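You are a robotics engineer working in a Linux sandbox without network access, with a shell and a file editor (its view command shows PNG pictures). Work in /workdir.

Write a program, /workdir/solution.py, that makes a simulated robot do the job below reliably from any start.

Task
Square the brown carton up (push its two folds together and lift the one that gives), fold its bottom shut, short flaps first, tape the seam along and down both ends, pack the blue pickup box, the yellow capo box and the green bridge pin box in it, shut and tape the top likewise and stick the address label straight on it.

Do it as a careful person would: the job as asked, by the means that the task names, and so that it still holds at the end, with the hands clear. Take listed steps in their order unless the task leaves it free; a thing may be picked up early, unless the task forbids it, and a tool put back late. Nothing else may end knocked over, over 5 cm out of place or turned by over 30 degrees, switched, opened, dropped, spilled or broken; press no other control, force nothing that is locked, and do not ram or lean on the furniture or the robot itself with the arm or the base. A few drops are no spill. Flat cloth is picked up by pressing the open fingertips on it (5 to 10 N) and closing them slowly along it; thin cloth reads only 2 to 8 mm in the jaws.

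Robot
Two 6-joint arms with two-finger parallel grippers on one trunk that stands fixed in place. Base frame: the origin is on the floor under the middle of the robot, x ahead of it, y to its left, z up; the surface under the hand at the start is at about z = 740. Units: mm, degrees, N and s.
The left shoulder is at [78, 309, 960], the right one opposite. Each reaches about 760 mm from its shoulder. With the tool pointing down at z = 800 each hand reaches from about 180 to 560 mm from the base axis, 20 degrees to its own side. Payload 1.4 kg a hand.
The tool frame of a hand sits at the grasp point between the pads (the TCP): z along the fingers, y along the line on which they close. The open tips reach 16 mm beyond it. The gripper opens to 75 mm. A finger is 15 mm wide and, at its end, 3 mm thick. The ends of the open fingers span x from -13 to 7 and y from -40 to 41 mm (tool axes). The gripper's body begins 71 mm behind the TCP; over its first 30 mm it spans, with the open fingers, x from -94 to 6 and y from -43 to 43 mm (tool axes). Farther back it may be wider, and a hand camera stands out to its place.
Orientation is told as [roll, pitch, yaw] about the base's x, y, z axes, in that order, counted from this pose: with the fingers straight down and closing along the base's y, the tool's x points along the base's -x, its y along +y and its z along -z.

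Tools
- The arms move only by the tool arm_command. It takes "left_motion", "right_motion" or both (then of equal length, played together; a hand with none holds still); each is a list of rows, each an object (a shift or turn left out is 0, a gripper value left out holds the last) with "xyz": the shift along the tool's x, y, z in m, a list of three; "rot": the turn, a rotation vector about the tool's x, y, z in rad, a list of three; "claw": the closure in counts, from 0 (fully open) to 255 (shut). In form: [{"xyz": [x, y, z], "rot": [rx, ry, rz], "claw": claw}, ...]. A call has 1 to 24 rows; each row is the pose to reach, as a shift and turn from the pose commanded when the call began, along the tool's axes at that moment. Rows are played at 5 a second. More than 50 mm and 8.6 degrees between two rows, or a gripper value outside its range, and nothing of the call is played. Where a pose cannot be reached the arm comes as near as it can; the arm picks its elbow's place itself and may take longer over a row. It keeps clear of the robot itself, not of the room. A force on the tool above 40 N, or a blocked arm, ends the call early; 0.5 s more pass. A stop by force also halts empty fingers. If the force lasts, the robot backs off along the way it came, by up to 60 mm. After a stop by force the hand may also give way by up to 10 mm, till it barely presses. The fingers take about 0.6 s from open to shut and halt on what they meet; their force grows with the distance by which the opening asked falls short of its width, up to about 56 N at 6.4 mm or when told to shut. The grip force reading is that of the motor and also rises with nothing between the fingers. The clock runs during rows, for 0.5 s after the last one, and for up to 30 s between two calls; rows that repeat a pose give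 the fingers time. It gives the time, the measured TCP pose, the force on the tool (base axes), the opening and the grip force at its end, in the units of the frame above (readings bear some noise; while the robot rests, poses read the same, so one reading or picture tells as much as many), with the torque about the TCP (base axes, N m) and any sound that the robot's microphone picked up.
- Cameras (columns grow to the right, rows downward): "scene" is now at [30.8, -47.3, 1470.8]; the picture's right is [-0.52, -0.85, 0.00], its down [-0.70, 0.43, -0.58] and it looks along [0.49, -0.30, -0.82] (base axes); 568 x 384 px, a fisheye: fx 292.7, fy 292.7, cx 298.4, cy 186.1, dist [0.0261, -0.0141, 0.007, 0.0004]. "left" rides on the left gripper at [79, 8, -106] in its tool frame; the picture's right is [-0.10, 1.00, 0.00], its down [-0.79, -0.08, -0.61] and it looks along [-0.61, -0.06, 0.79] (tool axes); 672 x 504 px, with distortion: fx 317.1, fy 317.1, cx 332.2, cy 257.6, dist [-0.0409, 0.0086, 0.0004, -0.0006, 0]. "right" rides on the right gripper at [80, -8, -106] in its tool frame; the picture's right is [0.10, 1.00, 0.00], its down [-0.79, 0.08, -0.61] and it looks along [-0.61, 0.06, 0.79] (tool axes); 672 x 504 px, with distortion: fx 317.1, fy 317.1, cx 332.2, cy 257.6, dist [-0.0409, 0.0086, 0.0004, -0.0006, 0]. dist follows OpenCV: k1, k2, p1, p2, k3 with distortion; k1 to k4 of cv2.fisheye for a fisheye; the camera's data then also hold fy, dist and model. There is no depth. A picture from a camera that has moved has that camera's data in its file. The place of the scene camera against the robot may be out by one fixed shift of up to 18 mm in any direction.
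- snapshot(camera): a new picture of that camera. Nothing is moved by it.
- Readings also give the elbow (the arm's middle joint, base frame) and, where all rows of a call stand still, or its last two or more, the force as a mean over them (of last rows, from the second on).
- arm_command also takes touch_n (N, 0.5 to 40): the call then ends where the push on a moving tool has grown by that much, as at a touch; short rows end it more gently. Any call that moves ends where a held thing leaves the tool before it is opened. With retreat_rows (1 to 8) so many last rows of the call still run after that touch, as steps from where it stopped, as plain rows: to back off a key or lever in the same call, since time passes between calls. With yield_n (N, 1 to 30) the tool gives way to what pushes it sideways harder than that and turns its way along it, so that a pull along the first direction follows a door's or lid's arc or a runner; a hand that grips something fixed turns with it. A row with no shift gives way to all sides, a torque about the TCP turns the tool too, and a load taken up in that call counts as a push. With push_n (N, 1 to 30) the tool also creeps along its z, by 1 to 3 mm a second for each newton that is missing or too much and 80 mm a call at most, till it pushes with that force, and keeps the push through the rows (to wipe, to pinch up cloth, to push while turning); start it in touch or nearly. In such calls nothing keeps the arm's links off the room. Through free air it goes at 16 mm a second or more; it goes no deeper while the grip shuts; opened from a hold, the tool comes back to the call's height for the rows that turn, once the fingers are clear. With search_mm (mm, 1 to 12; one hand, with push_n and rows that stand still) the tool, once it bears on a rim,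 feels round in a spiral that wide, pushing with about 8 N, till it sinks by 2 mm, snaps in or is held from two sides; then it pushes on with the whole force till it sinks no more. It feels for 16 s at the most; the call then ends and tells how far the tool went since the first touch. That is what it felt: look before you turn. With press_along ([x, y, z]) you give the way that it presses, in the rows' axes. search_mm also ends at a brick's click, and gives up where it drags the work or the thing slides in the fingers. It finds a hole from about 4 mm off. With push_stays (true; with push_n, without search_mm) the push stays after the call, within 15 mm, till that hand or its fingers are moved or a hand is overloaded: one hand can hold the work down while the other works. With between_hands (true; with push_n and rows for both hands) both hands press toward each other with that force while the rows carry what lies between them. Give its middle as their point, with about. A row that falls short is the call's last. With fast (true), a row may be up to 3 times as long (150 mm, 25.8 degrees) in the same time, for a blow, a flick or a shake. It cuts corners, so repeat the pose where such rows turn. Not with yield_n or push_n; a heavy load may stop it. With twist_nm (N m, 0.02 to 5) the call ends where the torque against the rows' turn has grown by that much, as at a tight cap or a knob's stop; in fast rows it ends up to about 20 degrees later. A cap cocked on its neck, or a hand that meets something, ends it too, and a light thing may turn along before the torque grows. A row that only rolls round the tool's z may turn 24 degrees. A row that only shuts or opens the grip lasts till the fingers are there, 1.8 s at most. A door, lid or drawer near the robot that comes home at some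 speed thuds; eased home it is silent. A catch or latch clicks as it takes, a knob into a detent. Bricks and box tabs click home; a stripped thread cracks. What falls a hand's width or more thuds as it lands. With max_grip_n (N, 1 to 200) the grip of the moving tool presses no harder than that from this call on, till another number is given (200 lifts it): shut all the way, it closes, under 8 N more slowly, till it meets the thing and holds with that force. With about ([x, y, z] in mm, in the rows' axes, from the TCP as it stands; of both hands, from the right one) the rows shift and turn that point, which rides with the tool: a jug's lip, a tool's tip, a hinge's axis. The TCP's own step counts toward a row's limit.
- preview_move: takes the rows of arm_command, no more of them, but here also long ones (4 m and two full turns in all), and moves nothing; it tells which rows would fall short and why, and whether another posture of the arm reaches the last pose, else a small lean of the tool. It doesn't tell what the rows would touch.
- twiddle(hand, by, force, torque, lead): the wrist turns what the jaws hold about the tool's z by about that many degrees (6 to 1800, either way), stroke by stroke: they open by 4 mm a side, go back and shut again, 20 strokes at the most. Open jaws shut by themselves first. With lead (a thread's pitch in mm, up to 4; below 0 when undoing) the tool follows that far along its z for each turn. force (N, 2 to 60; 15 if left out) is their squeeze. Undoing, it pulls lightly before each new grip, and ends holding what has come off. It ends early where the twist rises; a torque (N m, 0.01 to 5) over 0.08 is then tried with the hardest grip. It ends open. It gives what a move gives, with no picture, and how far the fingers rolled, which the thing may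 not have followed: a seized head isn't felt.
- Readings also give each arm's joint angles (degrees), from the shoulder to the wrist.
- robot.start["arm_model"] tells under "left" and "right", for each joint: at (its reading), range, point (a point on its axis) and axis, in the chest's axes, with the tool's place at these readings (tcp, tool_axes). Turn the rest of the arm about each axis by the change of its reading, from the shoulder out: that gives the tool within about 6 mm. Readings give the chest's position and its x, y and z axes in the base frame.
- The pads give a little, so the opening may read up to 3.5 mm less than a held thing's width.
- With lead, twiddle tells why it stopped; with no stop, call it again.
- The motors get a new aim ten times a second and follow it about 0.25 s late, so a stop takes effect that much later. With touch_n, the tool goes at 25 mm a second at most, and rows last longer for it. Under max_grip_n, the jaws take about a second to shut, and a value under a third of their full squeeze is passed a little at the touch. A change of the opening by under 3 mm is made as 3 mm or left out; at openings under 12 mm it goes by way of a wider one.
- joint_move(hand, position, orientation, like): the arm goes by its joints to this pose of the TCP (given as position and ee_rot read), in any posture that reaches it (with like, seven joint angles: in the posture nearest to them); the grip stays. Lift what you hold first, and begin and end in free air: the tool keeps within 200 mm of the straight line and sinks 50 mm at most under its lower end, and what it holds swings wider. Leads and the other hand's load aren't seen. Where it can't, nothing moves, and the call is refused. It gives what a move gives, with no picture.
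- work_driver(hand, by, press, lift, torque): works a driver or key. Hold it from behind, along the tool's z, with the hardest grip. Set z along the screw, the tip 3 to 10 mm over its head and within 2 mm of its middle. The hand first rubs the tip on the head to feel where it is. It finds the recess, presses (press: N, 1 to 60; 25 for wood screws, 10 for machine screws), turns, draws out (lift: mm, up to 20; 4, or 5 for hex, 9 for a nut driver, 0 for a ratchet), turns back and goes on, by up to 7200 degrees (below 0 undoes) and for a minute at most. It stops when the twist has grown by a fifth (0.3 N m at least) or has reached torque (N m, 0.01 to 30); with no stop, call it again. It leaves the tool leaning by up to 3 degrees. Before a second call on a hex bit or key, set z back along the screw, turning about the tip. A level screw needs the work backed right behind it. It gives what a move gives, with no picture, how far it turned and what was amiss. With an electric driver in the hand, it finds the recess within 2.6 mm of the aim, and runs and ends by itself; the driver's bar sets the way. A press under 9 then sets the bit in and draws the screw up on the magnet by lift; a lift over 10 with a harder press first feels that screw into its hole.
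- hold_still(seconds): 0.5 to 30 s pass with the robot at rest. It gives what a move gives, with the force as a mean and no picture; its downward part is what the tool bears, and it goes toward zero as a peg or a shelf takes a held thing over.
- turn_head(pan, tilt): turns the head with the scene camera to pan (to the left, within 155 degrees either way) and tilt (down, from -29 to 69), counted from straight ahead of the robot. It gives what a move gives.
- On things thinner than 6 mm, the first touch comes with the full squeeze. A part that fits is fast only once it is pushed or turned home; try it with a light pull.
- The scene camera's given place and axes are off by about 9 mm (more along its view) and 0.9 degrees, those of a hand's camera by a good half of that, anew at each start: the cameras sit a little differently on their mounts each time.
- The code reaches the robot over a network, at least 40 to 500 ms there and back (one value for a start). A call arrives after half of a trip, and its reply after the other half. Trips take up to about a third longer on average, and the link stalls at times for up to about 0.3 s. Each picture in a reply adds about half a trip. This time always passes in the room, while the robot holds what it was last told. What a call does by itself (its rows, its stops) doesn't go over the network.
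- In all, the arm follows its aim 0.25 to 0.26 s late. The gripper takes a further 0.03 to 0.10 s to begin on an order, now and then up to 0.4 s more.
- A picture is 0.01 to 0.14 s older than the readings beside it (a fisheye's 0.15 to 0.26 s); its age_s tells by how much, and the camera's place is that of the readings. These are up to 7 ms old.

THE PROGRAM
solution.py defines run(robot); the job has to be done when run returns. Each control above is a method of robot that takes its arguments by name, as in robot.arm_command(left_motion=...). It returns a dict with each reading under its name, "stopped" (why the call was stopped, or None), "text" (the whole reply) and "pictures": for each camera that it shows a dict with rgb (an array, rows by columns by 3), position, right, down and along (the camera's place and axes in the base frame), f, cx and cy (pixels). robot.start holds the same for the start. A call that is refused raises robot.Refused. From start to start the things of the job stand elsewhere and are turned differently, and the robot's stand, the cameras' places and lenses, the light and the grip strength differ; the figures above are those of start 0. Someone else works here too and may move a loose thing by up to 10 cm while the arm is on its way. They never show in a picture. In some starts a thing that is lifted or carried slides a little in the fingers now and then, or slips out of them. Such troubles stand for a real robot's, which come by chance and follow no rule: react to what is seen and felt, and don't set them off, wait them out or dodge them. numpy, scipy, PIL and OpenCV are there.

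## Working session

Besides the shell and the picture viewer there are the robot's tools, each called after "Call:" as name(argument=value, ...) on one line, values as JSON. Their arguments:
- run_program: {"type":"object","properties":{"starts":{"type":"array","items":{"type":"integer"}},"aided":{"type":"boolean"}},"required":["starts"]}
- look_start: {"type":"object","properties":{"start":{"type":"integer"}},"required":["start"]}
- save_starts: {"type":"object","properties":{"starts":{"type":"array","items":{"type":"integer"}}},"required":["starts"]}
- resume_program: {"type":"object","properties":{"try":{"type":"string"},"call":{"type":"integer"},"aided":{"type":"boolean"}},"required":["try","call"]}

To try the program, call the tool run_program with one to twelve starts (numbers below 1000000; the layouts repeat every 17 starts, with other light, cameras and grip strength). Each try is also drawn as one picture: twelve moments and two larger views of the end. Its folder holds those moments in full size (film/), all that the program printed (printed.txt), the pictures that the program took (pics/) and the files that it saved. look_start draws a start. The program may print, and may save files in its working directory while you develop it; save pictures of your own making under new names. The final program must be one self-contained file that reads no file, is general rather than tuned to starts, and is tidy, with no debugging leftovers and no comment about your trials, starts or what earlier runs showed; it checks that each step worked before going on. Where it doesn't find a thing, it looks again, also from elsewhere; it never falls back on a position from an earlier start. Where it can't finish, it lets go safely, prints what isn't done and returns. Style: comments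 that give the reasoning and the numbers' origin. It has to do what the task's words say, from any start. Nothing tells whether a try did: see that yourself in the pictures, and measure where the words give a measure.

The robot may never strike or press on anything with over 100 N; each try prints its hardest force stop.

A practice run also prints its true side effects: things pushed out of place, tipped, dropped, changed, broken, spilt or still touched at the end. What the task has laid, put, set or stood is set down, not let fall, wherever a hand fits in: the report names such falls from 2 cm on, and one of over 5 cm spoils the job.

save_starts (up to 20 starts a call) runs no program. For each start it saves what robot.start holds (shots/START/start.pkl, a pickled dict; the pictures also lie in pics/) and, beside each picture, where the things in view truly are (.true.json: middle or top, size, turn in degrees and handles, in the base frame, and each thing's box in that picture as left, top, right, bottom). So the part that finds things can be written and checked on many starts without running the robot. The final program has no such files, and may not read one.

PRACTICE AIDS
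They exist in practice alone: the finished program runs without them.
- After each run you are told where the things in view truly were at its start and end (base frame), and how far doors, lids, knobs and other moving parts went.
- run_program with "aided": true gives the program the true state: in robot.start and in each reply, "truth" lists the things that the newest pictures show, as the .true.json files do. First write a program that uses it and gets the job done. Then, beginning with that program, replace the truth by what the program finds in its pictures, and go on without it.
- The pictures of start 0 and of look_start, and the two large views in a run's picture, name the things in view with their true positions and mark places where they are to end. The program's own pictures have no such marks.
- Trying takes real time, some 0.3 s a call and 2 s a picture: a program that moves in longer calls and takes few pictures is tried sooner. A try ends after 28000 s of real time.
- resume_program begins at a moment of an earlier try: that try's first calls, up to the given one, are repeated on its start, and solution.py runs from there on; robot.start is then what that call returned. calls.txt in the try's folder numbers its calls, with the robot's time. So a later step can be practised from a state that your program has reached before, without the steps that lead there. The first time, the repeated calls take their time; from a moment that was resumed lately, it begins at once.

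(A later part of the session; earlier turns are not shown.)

```bash
cd /workdir; cat src/f_carton.py
```

```text
# ------------------------------------------------------ work on the carton

# Where the carton stands for each kind of work: the ys and yaws for Bench.spot. Elsewhere a wrist comes
# to its limit, or an arm too near the other one.
FOR_SHORT_FLAPS = (-180, -165, -130), (-88, -88, -86)
FOR_LONG_FLAPS = (-260, -240, -210), (-90, -88, -84)
FOR_PACKING = (-225, -225, -215), (-82, -82, -82)
FOR_TAPE = (-215, -215, -215), (-70, -60, -54)
SLANTS = (22, 15, 8, 0, -8)


def pinching(arm, flap, end, slant, along, depth, back=0):
    """The pose at which a hand holds a long flap: coming from its own side, slanted to the flap's edge."""
    inward, u = -end * flap.R[:, 1], flap.R[:, 0] * arm.side * np.sign(flap.R[1, 0])
    return Pose(flap.p - (along + 10 * back) * u + (depth - FLAP / 2 - back * (depth + 22)) * inward,
                axes(cosd(slant) * u + sind(slant) * inward, cosd(slant) * inward - sind(slant) * u))


def by_corner(arm, carton, side, angle, force, back, slant):
    """The pose at which a hand holds an upper long flap by its corner, and presses down 64 mm inside the wall."""
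    end, wall = carton.upper_end, carton.wall(side)
    pose = pinching(arm, carton.flap(side, end, angle), end, slant, LONG / 2 - 14 + 42 * back, 12)
    return pose.pushing(-force * Z, pose.p + (64 - (pose.p - wall.p) @ wall.R[:, 2]) * wall.R[:, 2])


def off_place(carton, goal):
    """How far the carton is from the goal, in mm; a degree counts as three."""
    return max(np.linalg.norm((carton.middle - goal.middle)[:2]), 3 * abs(yaw_of(carton.R) - yaw_of(goal.R)))


class Folder(Bench):
    """The steps that square, turn and fold the carton."""

    @property
    def weight(self):
        """Of the carton with what is in it (N)."""
        return 1.0 + 1.3 * len(self.packed)

    def square_up(self, higher):
        """Pushes the folds together, lifts the right one, and bends it far over: a crease gives back 50 degrees.

        The flat carton lies 2 degrees off dead centre, which leaves the push a lever of 3 mm. Half a millimetre
        of that is lost for each one by which a finger misses the hinge in the middle of a fold's thickness.
        So both hands lean, and poke the hinges with one corner of a fingertip, while the fingers' heel on the
        table sets its height. As the right fold opens, its layers make a notch in which that corner stays.
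        """
        body, left, right = self.body, self.left, self.right
        level = rot_z(yaw_of(self.carton.R))
        u, flat = level[:, 0], self.carton.square < 4.5
        start, deeper = (2, 0) if flat else (min(self.carton.square, 80), 7)    # once open, it yields to any push

        def at(angle):
            """The carton on its way up; it is pushed to the right to make room for the left hand."""
            return Carton(np.r_[self.carton.p[:2], TABLE + CARD] + np.interp(angle, (88, 92), (0, 85)) * u, level, angle)

        def jaws(roll, R):
            """The opening of the right jaws that brings the upper fingertip to the height of the hinge."""
            return flat * ((CARD + WIDE * sind(2) + higher) / (sind(roll) * R[2, 2]) - 6)

        def hold(angle, force, y, roll, R):
            out, up = (np.interp(angle, (70, 88), span) for span in ((0, 4), (0, 25)))
            spot = at(angle).at(-LONG / 2 - out, y, up)
            down = np.interp(angle, (55, 70), (7, 0)) * (force > 0)     # planted on the table, it stands firm
            return poking(spot, u, R @ rpy(-np.interp(angle, (88, 92), (roll, 57)), 0, 0)).pushing(force * u - down * Z, spot)

        def lead(angle, force, y, roll, R):
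            spot = at(angle).at(LONG / 2 + WIDE * cosd(angle) + deeper, y, WIDE * sind(angle) - deeper)
            along = unit(at(angle).at(-LONG / 2, y) - spot) - np.interp(angle, (100, 150), (0, 1)) * Z
            down = np.interp(angle, (2, 4, 20, 50), (2.5, 0, 0, 2)) * (force > 0)
            tilt = rpy(np.interp(angle, (20, 60), (roll if flat else 18, 3)), 0, 0)
            spot = spot - force * u     # between them, the links give a millimetre for each newton
            return poking(spot, -u, R @ tilt, jaws(roll, R)).pushing(force * unit(along) - down * Z, spot)

        near, best = {a: self.around(at(a)) for a in (2, 46, 88, 92, 135)}, {}
        for arm, pose, stages in ((left, hold, ((46, 20, 88), (92, 6, 92))), (right, lead, ((46, 8, 46), (88, 5, 88), (92, 5, 92), (135, 8, 135)))):
            shape, options = self.shape(arm, 9 * (arm is right)), []
            # Yawed outward and pitched forward, a fingertip leads with its near corner, which is the lower one.
            for y, roll, pitch, yaw in itertools.product((best[left][0],) if best else (0, -25, 25, -42, 42),
                                                         (28, 33, 38, 43), (0, 8, 16, 24), (8, 18, 28, 38)):
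                way = (y, roll, level @ rot_z(90 - arm.side * yaw) @ rot_y(-pitch))
                stations = [(pose(start, 0, *way).shifted(8 * arm.side * u + 25 * Z), near[2]), (pose(start, 20, *way), near[2])]
                stations += [(pose(angle, force, *way), near[state]) for angle, force, state in stages]
                options.append((abs(y) / 300 + pitch / 100 + yaw / 150 + abs(roll - 40) / 50, shape, stations, way))
            best[arm] = best_of(options, f"push the {arm.name} fold")

        def both(angle, force):
            return {left: hold(angle, force, *best[left]), right: lead(angle, force, *best[right])}

        def beside(up):
            return {arm: pose.shifted((5 + deeper) * arm.side * u + up * Z) for arm, pose in both(start, 0).items()}

        def push(*steps):
            """Goes through (angle, force) steps, each but the first with the number of rows that it takes.

            Tells by how much the hands have come nearer to each other than they were meant to.
            """
            rows = [both(*row) for a, b in zip(steps, steps[1:]) for row in np.linspace(a[:2], b[:2], b[2] + 1)[1:]]
            body.play({arm: [row[arm] for row in rows] for arm in body.arms})
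            ahead = sum((arm.goal.p - arm.pose.p) @ u * arm.side for arm in body.arms)
            DEV.note('   ', steps[-1], 'ahead', round(ahead, 1), *[I(arm.pose.p - arm.goal.p) for arm in body.arms], right.width)  #dev
            if ahead > 35:
                raise Trouble("a finger has slipped off its fold")
            return ahead

        self.approach(lambda: beside(25), {left: 0, right: jaws(*best[right][1:])})
        self.expected = at(92).folded(85)
        body.move(beside(4), speed=30)
        body.settle(left, right, within=2)
        body.move({left: beside(-2)[left].pushing(-5 * Z), right: beside(-2)[right].pushing(-2 * Z * flat)}, speed=15)
        DEV.note('    landed', *[(arm.pose.p - arm.goal.p - 2 * Z).round(1) for arm in body.arms], right.width)  #dev
        if flat:
            most = min(22, *(10 * MOST_LEAD / arm.lead(pose) for arm, pose in both(2, 10).items()))     # what the softer arm can give
            push((2, 1), (2, 9, 6), (2, 9, 2))
            shut = push((2, 9), (4, 10, 3), (11, 11, 5), (11, 11, 1))
            DEV.opening(self, push, most)  #dev
            push((11, 11), (13, most, 6), (14, most, 4), (22, 14, 4))
            if push((22, 14), (36, 10, 5), (36, 10, 2)) < shut - 8:     # open so far, it is 16 mm shorter
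                push((36, 10), (4, 8, 10), (2, 0, 4))
                raise Trouble("the carton does not open")
            push((36, 10), (54, 6, 6), (88, 3, 12), (88, 3, 2))
        else:
            push((start, 1), (start, np.interp(start, (10, 50), (11, 5)), 5), (max(start, 54), 5, 14), (88, 3, 12), (88, 3, 2))
        body.settle(left, within=6)     # on the table, the fingertip would jam as it pushes on
        DEV.peek(self, 88)  #dev
        push((88, 3), (92, 3, 9), (120, 4, 10), (133, 4, 7), (133, 5, 3))
        DEV.peek(self, 137)  #dev
        push((133, 5), (129, 3, 4), (92, 0, 10))
        body.move({left: left.goal.shifted(-25 * u + 15 * Z), right: right.goal.shifted(40 * u + 10 * Z)}, speed=60)

    # ---------------------------------------------------------------- turning

    def slide(self, goal):
        """Moves the carton over the table between the fingertips, low down, where they don't skew it."""
        body, sense = self.body, np.sign(turn_of(goal.R @ self.carton.R.T)[2])
        way = self.carton.way_to(goal, 12)
        near = [(carton, self.around(carton)) for carton in way[::2]]

        def press(arm, carton, gap, lean, aside, follow, spin):
            wall = carton.wall(arm.name)
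            spot = wall.at(z=-CARD / 2) + wall.R[:, :2] @ (-np.round(wall.R[2, :2]) * (wall.half[:2] - 32))
            spot = spot + 32 * sense * arm.side * np.cross(Z, carton.R[:, 0])       # off the middle, to turn it
            u = rot_z(aside) @ (follow * carton.R[:, 0] + (1 - follow) * way[6].R[:, 0])
            return touching(spot, wall.R[:, 2], leaning(-arm.side * u, lean, np.cross(u, Z)) @ rot_z(spin)).shifted(-gap * wall.R[:, 2])

        hows = {}
        for arm in body.arms:
            shape = self.shape(arm, 0)
            hows[arm] = best_of([(abs(how[0] - 32) / 60 + abs(how[1]) / 100 + (1 - how[2]) / 10 + abs(how[3]) / 200, shape,
                                  [(press(arm, carton, 0, *how), around) for carton, around in near] +
                                  [(press(arm, carton, 15, *how), around) for carton, around in (near[0], near[-1])], how)
                                 for how in itertools.product((26, 32, 40, 50, 62), (0, 15, -15, 30, -30, -45), (1, 0.5, 0), (0, 45, -45))],
                                "slide the carton")
        self.approach(lambda: {arm: press(arm, self.carton, 15, *how) for arm, how in hows.items()}, dict.fromkeys(hows, 0))
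        self.expected = goal = self.carton.set_down(goal.middle, goal.R)
        way = self.carton.way_to(goal, 8 + int(off_place(self.carton, goal) / 12))
        body.move({arm: press(arm, way[0], -5, *how) for arm, how in hows.items()}, speed=30)
        body.play({arm: [press(arm, carton, -5, *how).pushing(1.5 * self.weight * carton.wall(arm.name).R[:, 2])
                         for carton in way[:1] * 2 + way + way[-1:]] for arm, how in hows.items()})
        body.move({arm: press(arm, goal, 15, *how) for arm, how in hows.items()}, speed=40)

    def stand_up(self, may_slide):
        """Takes the lying carton by the upper flap of its bottom, and rolls it over onto its top flaps.

        The flap's crease would not bear the carton, so its far edge stays on the table all the way. Where
        the hand can't get at the flap, the carton is only slid to a better place.
        """
        body, arm, key = self.body, self.left, ("back", -1)
        goal = self.spot(self.carton.placed(0, 0, 0, BOTTOM_UP), *FOR_SHORT_FLAPS)
        bends = np.interp(range(25), (0, 16, 24), (25, 25, 0))      # the hand leads by what the crease gives

        def grasp(carton, bend, back, slant, along):
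            flap, u = carton.flap(*key, -bend), carton.R[:, 0]
            inward = flap.R[:, 1]
            return Pose(flap.p + along * u + (18 - FLAP / 2 - 40 * back) * inward - back * 10 * u,
                        axes(cosd(slant) * u + sind(slant) * inward, inward))

        def entry(carton, back, *how):
            return Pose(grasp(carton, -carton.flaps[key], back, *how).p, grasp(carton, bends[0], back, *how).R)

        options, shape, things = [], self.shape(arm, 30), self.things()
        places = [self.carton.placed(goal.middle[0] + dx, goal.middle[1] + dy, yaw)
                  for dx in (-25, 0, 25) for dy in (-20, 15) for yaw in (-108, -98, -88)] if may_slide else []
        for first in [self.carton] + places:
            way = first.way_to(goal, 6)
            near = [self.around(carton, [key]) for carton in way]
            cost = off_place(first, self.carton) / 2000 + 0.3 * (first is not self.carton)
            cost += np.linalg.norm((first.middle - goal.middle)[:2]) / 400
            cost += max(0, 10 - min(room_between(carton.blocks(), things) for carton in way)) / 8
            for how in itertools.product((22, 30, 40, 50), (0, -20, -40)):
                stations = [(entry(first, back, *how), near[0]) for back in (1, 0)] + [(grasp(goal, 0, 1, *how), near[-1])]
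                stations += [(grasp(carton, bend, 0, *how), around) for carton, bend, around in zip(way, bends[::4], near)]
                options.append((cost + abs(how[1] + 20) / 150 + abs(how[0] - 30) / 60, shape, stations, (first, *how)))
        while True:
            first, *how = best_of(options, "stand the carton up")
            if first is self.carton:
                break
            try:
                return self.slide(first)
            except Unreachable:
                options = [option for option in options if option[-1][0] is not first]
        self.approach(lambda: {arm: entry(self.carton, 1, *how)}, {arm: 40})
        body.move({arm: entry(self.carton, 0, *how)}, speed=50)
        body.move({arm: grasp(self.carton, bends[0], 0, *how)}, speed=30, widths={arm: 0})
        self.seize(arm, "flap", 1.2, 6)
        self.expected = goal = self.carton.set_down(goal.middle, goal.R)
        body.play({arm: [grasp(carton, bend, 0, *how).pushing(0.6 * Z) for carton, bend in zip(self.carton.way_to(goal, 24), bends)]})
        body.move({arm: [grasp(goal, 0, 0, *how)] * 3})
        body.grip({arm: 24})
        body.move({arm: grasp(goal, 0, 1, *how)}, speed=60)

    def tip_over(self, toward):
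        """Turns the carton a quarter about its length, on the shortest way toward the given roll.

        The fingertips squeeze its ends 6 cm off its middle of mass, on the side that is to come up, so it
        swings round by its own weight as they lift it.
        """
        body, force = self.body, 5.0
        roll = self.carton.roll + (90 if (toward - self.carton.roll) % 360 == 90 else -90)
        goal = self.spot(self.carton.placed(0, 0, 0, toward), *(FOR_PACKING if self.taped else FOR_SHORT_FLAPS))
        yaw = yaw_of(goal.R) if roll % 180 else (yaw_of(goal.R) + yaw_of(self.carton.R)) / 2
        goal = self.carton.placed(*goal.middle[:2], yaw, roll)
        pivot = goal.R[2, 1:] * [48, 60] - self.carton.R[2, 1:] * [14, 8]
        near = [(carton, self.around(carton)) for carton in self.carton.way_to(goal, 3)]

        def press(arm, carton, gap, lean, aside, spin):
            inward = -arm.side * carton.R[:, 0]
            spot = carton.middle + carton.R @ [arm.side * (LONG / 2 + CARD), *pivot]
            R = leaning(rot_z(aside) @ inward, lean, np.cross(carton.R[:, 0], Z)) @ rot_z(spin)
            return touching(spot, inward, R).shifted(-gap * inward)

        hows = {}
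        for arm in body.arms:
            shape = self.shape(arm, 0)
            hows[arm] = best_of([(abs(how[0] - 45) / 60 + abs(abs(how[1]) - 15) / 100 + abs(how[2]) / 300, shape,
                                  [(press(arm, carton, 0, *how), around) for carton, around in near] +
                                  [(press(arm, carton, 15, *how), around) for carton, around in (near[0], near[-1])], how)
                                 for how in itertools.product((32, 40, 50, 60), (0, 15, -15, 30, -30, -40, -50), (0, 30, -30))],
                                "turn the carton")
        self.approach(lambda: {arm: press(arm, self.carton, 15, *how) for arm, how in hows.items()}, dict.fromkeys(hows, 0))
        self.expected, first = goal, self.carton
        steps = [(first, 0, newtons) for newtons in np.linspace(0, force, 5)]
        steps += [(carton, lift, force) for carton, lift in zip(first.way_to(goal, 24), np.interp(range(25), (0, 8, 18, 24), (0, 8, 8, 0)))]
        steps += [(goal, -3, newtons) for newtons in np.linspace(force, 0, 6)]
        body.move({arm: press(arm, first, -2, *how) for arm, how in hows.items()}, speed=30)
        body.play({arm: [press(arm, carton, -2, *how).shifted(lift * Z).pushing(-newtons * arm.side * carton.R[:, 0] + 0.06 * lift * Z)
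                         for carton, lift, newtons in steps] for arm, how in hows.items()})
        body.move({arm: press(arm, goal, 15, *how) for arm, how in hows.items()}, speed=40)

    # ---------------------------------------------------------------- folding

    def drag(self, arm, grasp, goal):
        """Moves the carton to the goal by a flap. grasp gives the hand's pose for any place of the carton."""
        goal = self.carton.set_down(goal.middle, goal.R)
        if off_place(self.carton, goal) > 12:
            self.expected = goal
            lift = self.weight / 3 * Z      # lightened, it drags less on the soft arm
            self.body.move({arm: [grasp(carton).pushing(lift) for carton in self.carton.way_to(goal, 4)] + [grasp(goal)]}, speed=40, spin=15)
            self.body.settle(arm, within=4)
            self.carton = goal

    def fold_short(self, arm):
        """Folds the short flap on this arm's side, while the other hand holds the near long flap.

        As long as the carton is a mere tube, a push anywhere but right beside the held wall would shear it.
        """
        body, other, end, held = self.body, self.other(arm), self.carton.upper_end, self.carton.near_side
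        key, shape, holder = (held, end), self.shape(arm, 0), self.shape(other, 30)
        goal = self.spot(self.carton, *FOR_SHORT_FLAPS)
        later = self.spot_for_long_flaps(self.carton) if arm is self.left else goal

        def grasp(carton, hold, back=0):
            return pinching(other, carton.flap(*key), end, *hold, 18, back)

        def bent(carton, angle):
            return carton.folded(np.interp(angle, (0, 25), (carton.square, 89)), held).bent({(arm.name, end): angle})

        def on_flap(carton, angle, force, lean, pitch, spin):
            inward, near = -arm.side * carton.R[:, 0], -carton.wall(held).R[:, 2]
            flap, late = bent(carton, angle).flap(arm.name, end), np.interp(angle, (55, 100), (0, 1))
            lean = np.interp(angle, (100, 135), (lean, min(0.7 * lean, 25)))
            R = axes(np.tan(np.radians([lean, pitch])) @ [inward, -near] - Z, near) @ rot_z(-late * spin * arm.side)
            beside = max((35 if self.taped else 11) + np.tan(np.radians(pitch)) * (FLAP + 4 - 62 * cosd(angle)),
                         np.interp(angle + 12 * arm.side, (45, 100, 120, 150), (0, 90, 90, 65)))
            spot = flap.at(x=np.sign(flap.R[:, 0] @ near) * (WIDE / 2 - beside), y=end * (62 - FLAP / 2), z=-CARD / 2)
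            return touching(spot, flap.R[:, 2], R).pushing(force * flap.R[:, 2], spot)

        def pushes(carton, holds):
            """The options for the pushing hand, with each of these (cost, hold) of the other one."""
            angles = (-18, 15, 45, 70, 90, 115, 135, 147)
            ways = {how: [on_flap(carton, a, 5 * (a > 0), *how) for a in angles]
                    for how in itertools.product((5, 15, 25, 35, 44), (0, 4, 8, 12, 18, 24), (90, 70, 110))}
            for cost, hold in holds:
                near = [self.around(bent(carton, max(a, 0)), other=(self.shape(other, 3), grasp(carton, hold))) for a in angles]
                for how, way in ways.items():
                    yield cost + abs(how[0] - 15) / 80 + how[1] / 30 + abs(how[2] - 90) / 200, shape, list(zip(way, near)), (hold, how)

        def push(poses):
            body.play({arm: poses, other: [holding.pushing(-pose.force * [1, 1, 0], pose.p) for pose in poses]})
            DEV.watched(self, 'push', arm)  #dev

        places, holds = [(carton, self.around(carton, [key])) for carton in (self.carton, goal, later)], []
        for hold in itertools.product((22, 30, 38, 45, 55, 65, 72, 80, 90), (50, 70, 88, 97)):
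            found = ease(holder, [(grasp(carton, hold, back), around) for carton, around in places for back in (0, 1)], 0)
            if found > 0:
                holds.append((0.6 * (1 - found) + abs(hold[0] - 45) / 100 + abs((70 if arm is self.right else 88) - hold[1]) / 60, hold))
        hold, _ = best_of(pushes(goal, sorted(holds)[:5]), "fold a short flap")
        self.approach(lambda: {other: grasp(self.carton, hold, 1)}, {other: 34})
        body.move({other: grasp(self.carton, hold)}, speed=60)
        self.seize(other, "flap", 1.2, 6)
        self.drag(other, lambda carton: grasp(carton, hold), goal)
        holding, start = other.goal, self.carton.flaps[arm.name, end]
        _, how = best_of(pushes(self.carton, [(0, hold)]), "fold a short flap", -1)
        self.approach(lambda: {arm: on_flap(self.carton, start - 18, 0, *how)}, {arm: 0})
        carton, self.expected = self.carton, bent(self.carton, 85)
        push([on_flap(carton, a, np.interp(a - start, (0, 35), (1, 5.5)), *how) for a in np.arange(start - 14, 86, 4.5)])
        # The flap's corners catch on the rim unless the carton is square within 3 degrees. So the finger
        # lets up, which frees it of its friction, and rocks the carton through square as it comes down again.
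        squaring = -unit(arm.side * carton.R[:, 2] + (1 if held == "front" else -1) * carton.R[:, 0])
        for bias in (0, 2, -2, 3):
            push([on_flap(carton, a, np.interp(a, (60, 85), (0.5, 4)), *how) for a in (80, 70, 62, 62, 70, 80, 88)])
            push([on_flap(carton, a, 4, *how).pushing((bias + n) * squaring)
                  for a, n in zip(range(91, 120, 3), (1, 2, 2, 0, -2, -2, 0, 2, 1, 0))])
            DEV.note('      depth', round(arm.pose.p[2] - on_flap(carton, 90, 0, *how).p[2]))  #dev
            if arm.pose.p[2] < on_flap(carton, 106, 0, *how).p[2]:
                push([on_flap(carton, a, 5, *how) for a in (*range(120, 150, 5), 148, 148)])
                break
        push([on_flap(carton, a, np.interp(a, (80, 145), (0, 4)), *how) for a in (135, 120, 110, 100, 90, 80, 70)[bias != 0:]])
        body.move({arm: arm.goal.shifted(30 * Z)})
        self.carton = self.expected
        if arm is self.left:
            self.travel({arm: lookout(arm)}, exact=False)
            self.drag(other, lambda carton: grasp(carton, hold), later)
        body.grip({other: 30})
        body.move({other: grasp(self.carton, hold, 1)}, speed=60)

    def crease(self, side):
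        """Squeezes a folded short flap against its wall, so that it stays down by itself.

        A crease keeps about half of its greatest bend. The jaws stand astride the wall, so the carton
        feels no push.
        """
        body, arm, end = self.body, self.right, self.carton.upper_end
        key = (side, end)

        def astride(depth, gap, width, lean, across):
            wall = self.carton.wall(side)
            far, hinge = wall.R[:, 0] * np.sign(wall.R[0, 0]), self.carton.flap(*key, 0).at(y=-end * FLAP / 2)
            return tip_at(hinge + across * far - depth * Z + (width / 2 - CARD / 2 - gap) * wall.R[:, 2], leaning(far, lean, -far))

        shape, around = self.shape(arm, 52), self.around(without=[key])
        how = best_of([(how[0] / 100 + abs(how[1]) / 200, shape,
                        [(astride(depth, 5, 52, *how), around) for depth in (-50, 30)] + [(astride(30, 0, 10, *how), around)], how)
                       for how in itertools.product((0, 8, 16, 24), range(-30, 31, 10))], "crease a flap")
        self.approach(lambda: {arm: astride(-50, 6, 52, *how)}, {arm: 52})
        self.expected = self.carton.bent({key: 92})
        body.move({arm: [astride(depth, 6, 52, *how).pushing(-force * Z) for depth, force in ((-25, 0), (0, 7), (15, 7), (30, 6))]}, speed=35)
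        DEV.watched(self, 'astride', arm)  #dev
        if arm.pose.p[2] > arm.goal.p[2] + 20:
            raise Trouble("the fingers don't get down astride the wall")
        for width, force in ((36, 4), (14, 3)):
            body.move({arm: astride(30, 0, width, *how).pushing(-force * Z)}, speed=20, widths={arm: width})
        body.move({arm: astride(30, 6, 52, *how).pushing(-2 * Z)}, speed=40, widths={arm: 52})
        body.move({arm: astride(-40, 6, 52, *how)}, speed=60)

    def spot_for_long_flaps(self, carton, without=()):
        shape, bare = self.shape(self.left, 30), Obstacles([])

        def hardship(carton):
            return 1 - min(max(ease(shape, [(by_corner(self.left, carton, side, *step, slant), bare)
                                            for step in ((88, 8, 0), (52, 0, 1), (0, 0, 1))], -1) for slant in SLANTS)
                           for side in ("front", "back"))
        return self.spot(carton, *FOR_LONG_FLAPS, hardship, without)

    def fold_long(self, side):
        """Takes a long flap by its left corner and rolls it down. By the near one, it then drags the carton to be taped.

        The crease yields at 0.5 N m, which would tip the carton over. Pressed down with 8 N, 6 cm
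        inside the wall, the carton stands firm, and the table takes all of the load.
        """
        body, arm, end = self.body, self.left, self.carton.upper_end
        key = (side, end)
        goal = self.spot(self.carton, *FOR_TAPE) if side == self.carton.near_side else self.carton

        def grasp(carton, *how):
            return by_corner(arm, carton, side, *how)

        shape, before, after = self.shape(arm, 30), self.around(without=[key]), self.around(goal, [key])
        slant = best_of([(abs(slant - 22) / 120, shape,
                          [(grasp(self.carton, *step, slant), before) for step in ((None, 0, 1), (None, 0, 0), (35, 8, 0), (55, 8, 0))] +
                          [(grasp(self.carton, 88, 8, 0, slant), Obstacles([]))] + [(grasp(goal, 50, 0, back, slant), after) for back in (0, 1)],
                          slant) for slant in SLANTS], "hold a long flap")
        self.approach(lambda: {arm: grasp(self.carton, None, 0, 1, slant)}, {arm: 34})
        body.move({arm: grasp(self.carton, None, 0, 0, slant)}, speed=50)
        self.seize(arm, "flap", 1.2, 6)
        first = self.carton.flaps[key]
        self.carton = self.carton.bent({key: 48})
        body.play({arm: [grasp(self.carton, a, min(8, 1 + (a - first) / 4), 0, slant) for a in (*np.arange(first + 5, 87, 5), 88, 88, 88)]})
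        DEV.watched(self, 'rolled', arm)  #dev
        body.play({arm: [grasp(self.carton, a, max(0, a - 54) / 4, 0, slant) for a in (*range(80, 54, -5), 52, 52)]})
        if side == self.carton.near_side:
            self.drag(arm, lambda carton: grasp(carton, 52, 0, 0, slant), goal)
        body.grip({arm: 30})
        body.move({arm: grasp(self.carton, 50, 0, 1, slant)}, speed=60)
```

```bash
cd /workdir; cat src/h_pack.py; cat dev/ed.py dev/b.py
```

```text
# ------------------------------------------------------ packing and labelling

# Each box's place: how far behind the seam it is set down, and how high above the table. The hand gets
# into the carton only near its middle, and the short flaps need 6 cm at each end to be bent over. So
# the blue box is then shoved to the near wall, and the green one goes on the yellow one.
BERTHS = {"blue pickup box": (4, 7), "yellow capo box": (16, 7), "green bridge pin box": (16, 35)}


def taking(box, pitch, roll, flip, along=0):
    """The pose at which a hand holds a box across its width, by its upper 13 mm, so far toward the camera's side."""
    return tip_at(box.at(-along * cosd(flip), z=box.half[2] - 13), box.R @ rot_z(flip) @ rpy(roll, pitch, 0))


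def box_balls(box, tool):
    """Balls round a box, in the frame of the tool that holds it."""
    inner = np.array(list(itertools.product((-1, 0, 1), (-1, 1), (-1, 1)))) * (box.half - 8)
    return np.column_stack([(box.p + inner @ box.R.T - tool.p) @ tool.R, np.full(len(inner), 10)])


def shows_inside(views, carton, name):
    """Whether a box's colour shows on a patch of the carton's floor as large as half of its smallest side."""
    cells = np.stack(np.mgrid[-105:106:5, -25:-24, -70:71:5], -1).reshape(-1, 3) @ carton.R.T + carton.middle
    area = max(25 * (view.sees(cells, carton.blocks()) * sample(view.paint(name.split()[0]), view.pixels(cells))).sum() for view in views)
    DEV.note('inside', name, round(area))  #dev
    return area > np.prod(BOXES[name][1:]) / 2


class Packer(Taper):
    """The steps with the boxes and the label."""

    def pick(self, arm, name, how):
        def recheck(views):
            box = find_box(views, name, self.carton.blocks() + self.things([name]), self.boxes[name])
            if not box or np.linalg.norm(box.p - self.boxes[name].p) > 20 or abs(box.half - self.boxes[name].half).any():
                raise Trouble(f"the {name} is not where it was")
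            self.boxes[name] = box
            DEV.watched(self, name)  #dev

        self.approach(lambda: {arm: taking(self.boxes[name], *how).shifted(55 * Z)}, {arm: OPEN}, recheck)
        box = self.boxes[name]
        take = taking(box, *how)
        self.body.move({arm: take}, speed=60)
        self.seize(arm, name, 2 * box.half[1] - 6, 2 * box.half[1] + 4, max_grip_n=30)
        del self.boxes[name]
        arm.load, self.carried = box_balls(box, take), (name, box, take)
        self.body.move({arm: take.shifted(55 * Z)}, speed=80)

    def put(self, arm, pose, up):
        """Sets down the box in a hand that is at pose + up, and goes back there."""
        body, (name, box, take) = self.body, self.carried
        body.move({arm: pose.shifted(up * 14 / up[2])}, speed=70)
        DEV.note('above', arm.pose.p - arm.goal.p)  #dev
        if arm.pose.apart(arm.goal)[0] > 14:
            body.move({arm: pose.shifted(up)}, speed=70)
            raise Trouble(f"something is in the way of the {name}")
        body.settle(arm, within=2)
        body.move({arm: pose.shifted(-2 * Z)}, speed=25)
        DEV.note('down', arm.pose.p - arm.goal.p)  #dev
        turned, arm.load = pose.R @ take.R.T, None
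        self.boxes[name] = Block(pose.p + turned @ (box.p - take.p), rot_z(yaw_of(turned @ box.R)), 2 * box.half)
        body.grip({arm: 2 * box.half[1] + 7}, max_grip_n=200)
        body.move({arm: pose.shifted(up)}, speed=80)

    def relay(self, name):
        """Moves a box to where the right hand can take it from straight above."""
        box, spots = self.boxes[name], []
        around = self.around(without=[name])
        for x, y, yaw in itertools.product(range(250, 490, 30), range(-90, 151, 30), (0, 45, 90, 135)):
            spot = Block([x, y, box.p[2]], rot_z(yaw), 2 * box.half)
            if x > self.front + 55 and around.gaps(spot.p + np.linspace(-1, 1, 5)[:, None] * spot.R[:, 0] * spot.half[0])[1:].min() > 55:
                spots.append((np.hypot(x - 330, y) / 300, spot))
        spots = [(cost, spot) for cost, spot in sorted(spots, key=lambda s: s[0]) if max(
            ease(self.shape(self.right, OPEN), [(taking(spot, 8, 0, flip, 12).shifted(up * Z), around) for up in (0, 55)])
            for flip in (0, 180)) > 0.7][:24]
        options = []
        for arm in self.body.arms:
            shape = self.shape(arm, OPEN)
            for how in itertools.product(range(-60, 61, 10), (0, 12, -12, 24, -24), (0, 180)):
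                stations = [(taking(box, *how).shifted(up * Z), around) for up in (0, 55)]
                if ease(shape, stations, 0) > 0:
                    for (cost, spot), turned in itertools.product(spots, (0, 180)):
                        put = taking(spot, how[0], 0, how[2] + turned)
                        options.append((cost + abs(how[0]) / 100 + abs(how[1]) / 25, shape,
                                        [(put.shifted(up * Z), around) for up in (0, 55)] + stations, (arm, how, put)))
        arm, how, put = best_of(options, "fetch the " + name)
        DEV.note('dry', arm.name, how, put.p)  #dev
        self.pick(arm, name, how)
        self.travel({arm: put.shifted(55 * Z)})
        self.put(arm, put, 55 * Z)

    def contents(self):
        """The boxes in the carton."""
        carton = self.carton
        return {name: Block(carton.middle + carton.R @ box.p, carton.R @ box.R, 2 * box.half) for name, box in self.packed.items()}

    def behind_seam(self, box):
        """How far the middle of a box, and its farthest corner, lie behind the seam."""
        depths = (box.skin() - self.carton.middle) @ np.cross(self.carton.way, Z)
        return depths.mean(), depths.max()

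    def over_carton(self):
        """The right hand's pose for looking into the carton, with the camera toward its right end."""
        return tip_at(self.carton.middle + 150 * Z, leaning(np.cross(self.carton.way, Z), 3, -self.carton.way))

    def look_inside(self, name, near):
        """Finds a box in the carton, and counts it as packed if it is there."""
        self.travel({self.right: self.over_carton()}, {self.right: 0}, exact=False)
        views = self.glance(self.right)
        self.recheck_carton(views, False)
        carton, others = self.carton, [box for other, box in self.contents().items() if other != name]
        box = find_box(views, name, carton.blocks() + others, near, near.p[2] - near.half[2])
        self.packed.pop(name, None)
        if not box or (abs((box.p - carton.middle) @ carton.R) > [LONG / 2, TALL / 2, WIDE / 2]).any():
            box = near if shows_inside(views, carton, name) else None
        if box:
            self.packed[name] = Block((box.p - carton.middle) @ carton.R, carton.R.T @ box.R, 2 * box.half)
            self.boxes.pop(name, None)
        DEV.watched(self, name)  #dev

    def pack(self, name, choosy):
        """Sets a box down in the carton, lengthwise and midway between its ends; or first fetches it.

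        The hand is nearly as long and as wide as the carton. Leaning a little toward the robot, it keeps
        its wrist off the far flap.
        """
        arm, box, (lane, floor) = self.right, self.boxes.get(name), BERTHS[name]
        if not box or (abs((box.p - self.carton.middle) @ self.carton.R) < [LONG / 2, TALL, WIDE / 2]).all():
            # It has slipped from the hand, maybe into the carton.
            self.look_inside(name, box or Block(self.carton.middle - 30 * Z, axes(Z, self.carton.way), BOXES[name]))
            if name not in self.packed:
                raise Trouble(f"the {name} is not to be seen")
            return

        def berth(how, lean, sense, lane):
            """The hand's pose with the box in place, and the way up from there."""
            way, far, tilt = self.carton.way, np.cross(self.carton.way, Z), turn(-lean * self.carton.way)
            edge = self.carton.middle + (lane - box.half[1]) * far + (floor - FACE) * Z
            tilted = Block(edge + tilt @ (box.half[1] * far + box.half[2] * Z), tilt @ axes(Z, sense * way), 2 * box.half)
            return taking(tilted, *how), (TALL + FLAP + 25 - floor) * Z + (1.4 * lean - lane) * far

        shape, around, options = self.shape(arm, 2 * box.half[1] + 7), self.around(without=[name]), []
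        inside = Obstacles([*self.carton.blocks(), *self.contents().values()])
        for pitch, flip, lean, along, sense, aside in itertools.product((8, 0), (0, 180), (3, 7, 11), (0, 3, -3), (1, -1), (0, 4)):
            way = ((pitch, 0, flip, 2 * pitch - 4 + along), lean, sense, lane + aside)
            put, up = berth(*way)
            options.append((lean / 100 + abs(along) / 50 + aside / 50, shape, [(taking(box, *way[0]).shifted(h * Z), around) for h in (0, 55)] +
                            [(put.shifted(t * up), inside) for t in (0, 1, 0.3, 0.6)], way))
        try:
            way = best_of(options, "pack the " + name, -0.25 if choosy else -1.2)
        except Unreachable:
            return self.relay(name)
        self.pick(arm, name, way[0])
        self.approach(lambda: {arm: Pose.shifted(*berth(*way))}, None)
        self.put(arm, *berth(*way))
        self.look_inside(name, self.boxes[name])

    def shove(self, name):
        """Pushes a box in the carton against its near wall, and 4 mm on, for the arm's give."""
        body, arm, way = self.body, self.right, self.carton.way
        self.look_inside(name, self.contents()[name])
        if name not in self.packed:
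            return
        box, far = self.contents()[name], np.cross(way, Z)
        middle, back = self.behind_seam(box)
        behind, end = min(back + 17, 52), 2 * box.half[1] - WIDE / 2 + 4

        def tips(w, up):
            lean = np.interp(w, (-10, 47), (3, 15))     # so the hand's body keeps to the middle
            return tip_at(self.carton.middle + w * far + 4 * way + (box.p[2] + box.half[2] + up - self.carton.middle[2]) * Z, leaning(far, lean, -way))

        body.move({arm: [Pose(tips(0.45 * behind, 110).p, tips(0.45 * behind, 0).R), tips(behind, 15), tips(behind, -12)]}, speed=60)
        body.move({arm: [tips((behind + end) / 2, -12).pushing(-0.4 * far), tips(end, -12).pushing(-0.7 * far)]}, speed=40)
        body.settle(arm, within=3)
        body.move({arm: [tips(end + 8, 10), tips(0, 160)]}, speed=80)
        self.look_inside(name, Block(box.p + (box.half[1] - WIDE / 2 + 2 - middle) * far, box.R, 2 * box.half))

    # ---------------------------------------------------------------- the label

    def stick_label(self):
        """Pulls the label off its feeder by the free end, and lays it along the seam, where the right hand presses it on."""
        body, left, right = self.body, self.left, self.right
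        if not self.label:
            raise Trouble("the label is not to be seen")

        def pinch(spot, along, heading, dip, flip):
            """The left hand's pose on a label that runs along this way from the spot."""
            across = unit(np.cross(along, Z))
            R = np.column_stack([across, along, np.cross(across, along)]) @ rot_z(heading)
            return tip_at(spot, axes(cosd(dip) * R[:, 1] - sind(dip) * R[:, 2], flip * R[:, 0]))

        def grasp(depth, up, *how):
            return pinch(self.label.at(y=depth - self.label.half[1], z=up), self.label.R[:, 1], *how)

        def lay(s, up, tilt, *how):
            way = self.carton.way
            return pinch(self.carton.middle + s * way + (FACE + up) * Z, -cosd(tilt) * way - sind(tilt) * Z, *how)

        def dab(s, up, force, lean, heading, spin):
            way = self.carton.way
            spot = self.carton.middle + s * way + (FACE + up) * Z
            return touching(spot, -Z, leaning(rot_z(heading) @ way, lean, -way) @ rot_z(spin)).pushing(-force * Z, spot)

        def press(s):
            body.move({right: [Pose(right.goal.p + 14 * Z * right.goal.force.any(), right.goal.R), dab(s, 14, 0, *how)]}, speed=60)
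            body.move({right: [dab(s, 0, 0, *how), dab(s, 0, 6, *how)]}, speed=20)

        def recheck(views):
            label = find_label(views, self.carton.blocks(), self.label)
            if not label or np.linalg.norm(label.p - self.label.p) > 20:
                raise Trouble("the label is not where it was")
            self.label = label
            DEV.watched(self, 'label')  #dev

        shape, around, options = self.shape(left, 26), self.around(without=["label"]), []
        for hold in itertools.product((0, 12, -12, 24, -24, 36, -36), (12, 20, 28), (1, -1)):
            options.append((abs(hold[0]) / 60 + hold[1] / 50, shape, [(grasp(*step, *hold), around) for step in ((14, 0), (-30, 0), (-75, 30))] +
                            [(lay(43, up, tilt, *hold), Obstacles([])) for up, tilt in ((10, 15), (110, -2))], hold))
        hold = best_of(options, "take the label")
        shape, around = self.shape(right, 0), self.around(other=(self.shape(left, 26), lay(43, 12, 15, *hold), lay(43, 110, -2, *hold)))
        how = best_of([(abs(how[0] - 25) / 100 + abs(how[1]) / 200, shape,
                        [(dab(*step, *how), around) for step in ((-120, 70, 0), (-40, 0, 6), (0, 0, 6))], how)
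                       for how in itertools.product((15, 25, 35, 45), range(-90, 31, 30), range(-180, 180, 45))], "press the label on")
        self.travel({right: dab(-120, 70, 0, *how)}, {right: 0})
        self.approach(lambda: {left: grasp(-30, 0, *hold)}, {left: 26}, recheck)
        body.move({left: grasp(14, 0, *hold)}, speed=40)
        body.settle(left)
        body.grip({left: 0})
        body.move({left: [grasp(depth, up, *hold) for depth, up in ((0, 4), (-30, 12), (-75, 30))]}, speed=30)
        # The label droops by 28 degrees; the hand dips with it as it sinks, so that the free end touches first.
        left.load = np.array([[0, 0, TIP + 50, 30], [0, 0, TIP + 90, 45.0]])
        self.approach(lambda: {left: lay(43, 110, -2, *hold)}, None, lambda views: self.recheck_carton(views, False))
        self.label = left.load = None
        DEV.in_hand(self, 'label')  #dev
        for up, tilt in ((70, 3), (45, 8), (25, 12), (13, 15)):
            body.move({left: lay(43, up, tilt, *hold)}, speed=25)
            body.settle(left)
        body.move({right: dab(-40, 40, 0, *how)}, speed=60)
        press(-40)
        press(-12)
        body.grip({left: 12})
        body.move({left: [lay(80, 16, 15, *hold), lay(130, 60, 15, *hold)]}, speed=25)
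        self.travel({left: lookout(left)}, exact=False)
        for s in (10, 30, 48):
            press(s)
        body.move({right: [Pose(right.goal.p, right.goal.R), dab(30, 70, 0, *how)]}, speed=60)
        self.labelled = True
def sub(f,a,b,n=1):
    s=open(f'/workdir/src/{f}').read(); assert s.count(a)>=1,(f,a); assert n==0 or s.count(a)==n,(f,a,s.count(a)); open(f'/workdir/src/{f}','w').write(s.replace(a,b))
def between(f,a,b,new):
    s=open(f'/workdir/src/{f}').read(); assert s.count(a)==1,(f,a,s.count(a)); i=s.index(a); j=s.index(b,i) if b else len(s); open(f'/workdir/src/{f}','w').write(s[:i]+new+s[j:])
# b.py [run call] [< experiment] : build solution.py from src/*.py + dev hooks + the experiment on stdin (default: the whole job)
import sys,pickle,glob,base64
lib=''.join(open(f).read() for f in sorted(glob.glob('/workdir/src/*.py')))+open('/workdir/dev/devlib.py').read()
if len(sys.argv)>2:
    h=pickle.load(open(glob.glob(f'/workdir/runs/{sys.argv[1]}/states.pkl')[0],'rb')); n=int(sys.argv[2])
    lib=lib.replace('RESUME = None',f'RESUME = ({n}, {base64.b64encode(h[n][1])!r})')
exp='' if sys.stdin.isatty() else sys.stdin.read()
open('/workdir/solution.py','w').write(lib+(exp or 'def run(robot): dev_run(robot)\n'))
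```

```bash
cd /workdir; cat dev/l.sh; grep -n "tape the" -A32 runs/095_start0/log.txt | cut -c1-210 | head -90
```

```text
#!/bin/bash
# l.sh run [width] : compact log
cut -c1-${2:-190} /workdir/runs/$1/log.txt | sed 's/; the commanded pose.*//; s/\[ */[/g; s/  */ /g' | grep -v '^dry spot\|^dry gun spot\|^route [a-z]* 0.0\|^box\|^gun \[\|^label \[[-0-9]*\.\|^carton\|^calib\|^leaflet\|^recheck 0.[7-9]\|^recheck 1\|^pinned\|^seize flap 2\|^choose .* \(1.0\|0.[3-9]\)'
252:== 280 tape the bottom #1 (439 s)
253-route right 0.0 31 [13 13] 
254-gun [ 454.9 -533.4   23.8    4.8] 0.94
255-   284 gun  gun err [-2 -4 5]
256-seize gun 22.0 56.4
257-   297 in hand taken centre [2 1 -7] handle [2 2 -6] tilt 0 0 w 22.0
258-route right 0.0 28 [13 13] 
259-   302 in hand upright centre [3 -1 -1] handle [3 -1 1] tilt 91 90 w 22.0
260-choose hold the flaps shut 1.0 42 
261-route left 0.0 10 [13 13] 
262-recheck 0.92 [-1.   0.5  2.1]
263-   305 close [421 -213 868] y-58 r270 sq87 FB43 RB87 BB41 BT-4 LB87 | err [0 1 2] [0 0 0] sq-0 
264-      316 shut l err [-5 3 -5] F [0 0 -14]
265-      320 roll [-182 -5 2] err [-2 -1 1] w 22.0 L [-4 3 -4] 0
266-      321 roll [-144 -5 6] err [3 -2 -3] w 22.0 L [-5 1 -4] 2
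267-      322 roll [-104 0 0 6] err [0 1 3] w 21.8 L [-5 3 -5] 2
268-      327 roll [-104 0 2] err [-1 0 1] w 21.8 L [-5 3 -5] 3
269-      328 roll [0 5 7] err [-10 -1 -1] w 21.8 L [-5 3 -5] 6
270-choose steady the carton 1.0 [50, 58, 62, -40, 0] 
271-route left 0.0 19 [13 13] 
272-      332 roll [104 35 7] err [-6 -3 0] w 21.8 L [0 -1 1] 12
273-      333 roll [104 49 1] err [1 0 0] w 21.8 L [0 -1 1] 12
274-route left 0.0 18 [13.  5.] 
275-      341 roll [147 49 0 6] err [1 2 2] w 21.8 L [1 1 -6] 12
276-      347 roll [147 49 2] err [1 -1 1] w 21.8 L [4 0 -7] 12
277-      348 roll [187 49 5] err [-1 -1 4] w 21.8 L [1 2 -7] 14
278-349 TEXT ['heard: snap']
279-      349 roll [187 33 5] err [-9 -1 7] w 21.8 L [1 2 -7] 15
280-      350 roll [187 45 0 10] err [1 -2 -4] w 21.8 L [2 0 -6] 15
281-route left 0.0 17 [13 13] 
282-route right 0.0 39 [13 13] 
283-   362 in hand back centre [1 -1 -7] handle [1 1 -6] tilt 0 0 w 21.8
284-route left 0.0 9 [13 13] 
--
605:== 740 tape the top #1 (938 s)
606-route right 0.0 31 [13 13] 
607-gun [ 454.4 -537.2   22.8    4.5] 0.94
608-   744 gun  gun err [-1 -4 4]
609-seize gun 21.8 56.0
610-   755 in hand taken centre [3 1 -5] handle [3 2 -4] tilt 0 0 w 21.8
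611-route right 0.0 29 [13 13] 
612-   760 in hand upright centre [5 -2 0] handle [5 0 3] tilt 91 90 w 21.8
613-choose hold the flaps shut 1.0 42 
614-route left 0.0 11 [13 13] 
615-recheck 0.92 [-0.7  1.1  2.3]
616-   763 close [417 -212 795] y-59 r90 sq88 FB90 FT43 RB90 RT85 BB90 BT42 LB90 LT89 | err [-1 1 2] [0 0 0] sq0 
617-      774 shut l err [0 4 -5] F [-1 0 -13]
618-      781 roll [-182 -5 2] err [-5 1 2] w 21.8 L [0 3 -5] 15
619-      782 roll [-182 -5 2] err [0 1 2] w 21.8 L [1 3 -5] 15
620-      783 roll [-144 -5 6] err [4 1 1] w 21.8 L [1 2 -5] 17
621-      784 roll [-104 0 0 6] err [1 2 3] w 21.8 L [0 4 -6] 17
622-789 STOP stopped in row 3 (left hand): the arm was blocked (hand on something outside); the commanded pose is now the m
623-789 TROUBLE stopped in row 3 (left hand): the arm was blocked (hand on something outside); the commanded pose is now the measured one
624-route left 0.0 11 [13 13] 
625-route right 0.0 28 [13 13] 
626-795 TEXT ['heard: snap']
627-   801 in hand back centre [3 1 -5] handle [3 2 -5] tilt 1 0 w 21.8
628-route right 0.0 32 [13 13] 
629-pinned left [-2.4  2.5 -1.7] [ 0.  -0.2  0. ]
630-pinned right [-1.9  3.8 -0.5] [-0.  0.  0.]
631-route left 0.0 16 [13 13] 
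632-route left 0.0 17 [13 13] 
633-route right 0.0 8 [13 13] 
634-route right 0.0 8 [13 13] 
635-carton 0.9 [ 418.  -213.2  791.1] 90
636-gun [ 455.2 -537.6   23.4    5. ] 0.93
637-label [571.3  92.4 -75.3   0.1] 0.98
--
643:== 819 tape the top #2 (1012 s)
644-route right 0.0 31 [13 13] 
645-gun [ 455.7 -539.3   22.2    4.4] 0.92
646-   823 gun  gun err [-1 -3 4]
647-seize gun 22.0 55.7
648-   832 in hand taken centre [4 0 -3] handle [4 2 -4] tilt 0 0 w 22.0
649-route right 0.0 29 [13 13] 
650-   837 in hand upright centre [6 -2 1] handle [7 0 2] tilt 90 89 w 21.8
651-choose hold the flaps shut 1.0 42 
652-route left 0.0 11 [13 13] 
653-recheck 0.88 [ 0.1 -1.1  3.6]
654-   840 close [418 -214 795] y-58 r90 sq86 FB90 FT87 RB90 RT91 BB90 BT90 LB90 LT88 | err [0 -1 3] [0 0 0] sq-1 
655-      851 shut l err [-12 14 -5] F [2 -3 -17]
656-      858 roll [-182 -5 2] err [-3 0 -2] w 21.8 L [-13 14 -5] 19
657-859 TEXT ['heard: rip, snap, rip, rip']
658-      859 roll [-144 -5 6] err [2 -1 -3] w 21.8 L [-13 13 -5] 23
659-      860 roll [-104 0 0 6] err [0 0 -1] w 21.8 L [-12 14 -5] 23
660-      864 roll [-104 0 2] err [-1 0 2] w 21.8 L [-12 14 -5] 23
661-      865 roll [0 5 7] err [-9 -2 -1] w 21.8 L [-12 14 -5] 27
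662-choose steady the carton 0.97 [50, 32, 62, -40, -45] 
663-route left 0.0 19 [13 13] 
664-      869 roll [104 35 7] err [-9 -4 0] w 21.8 L [-2 0 -3] 32
```

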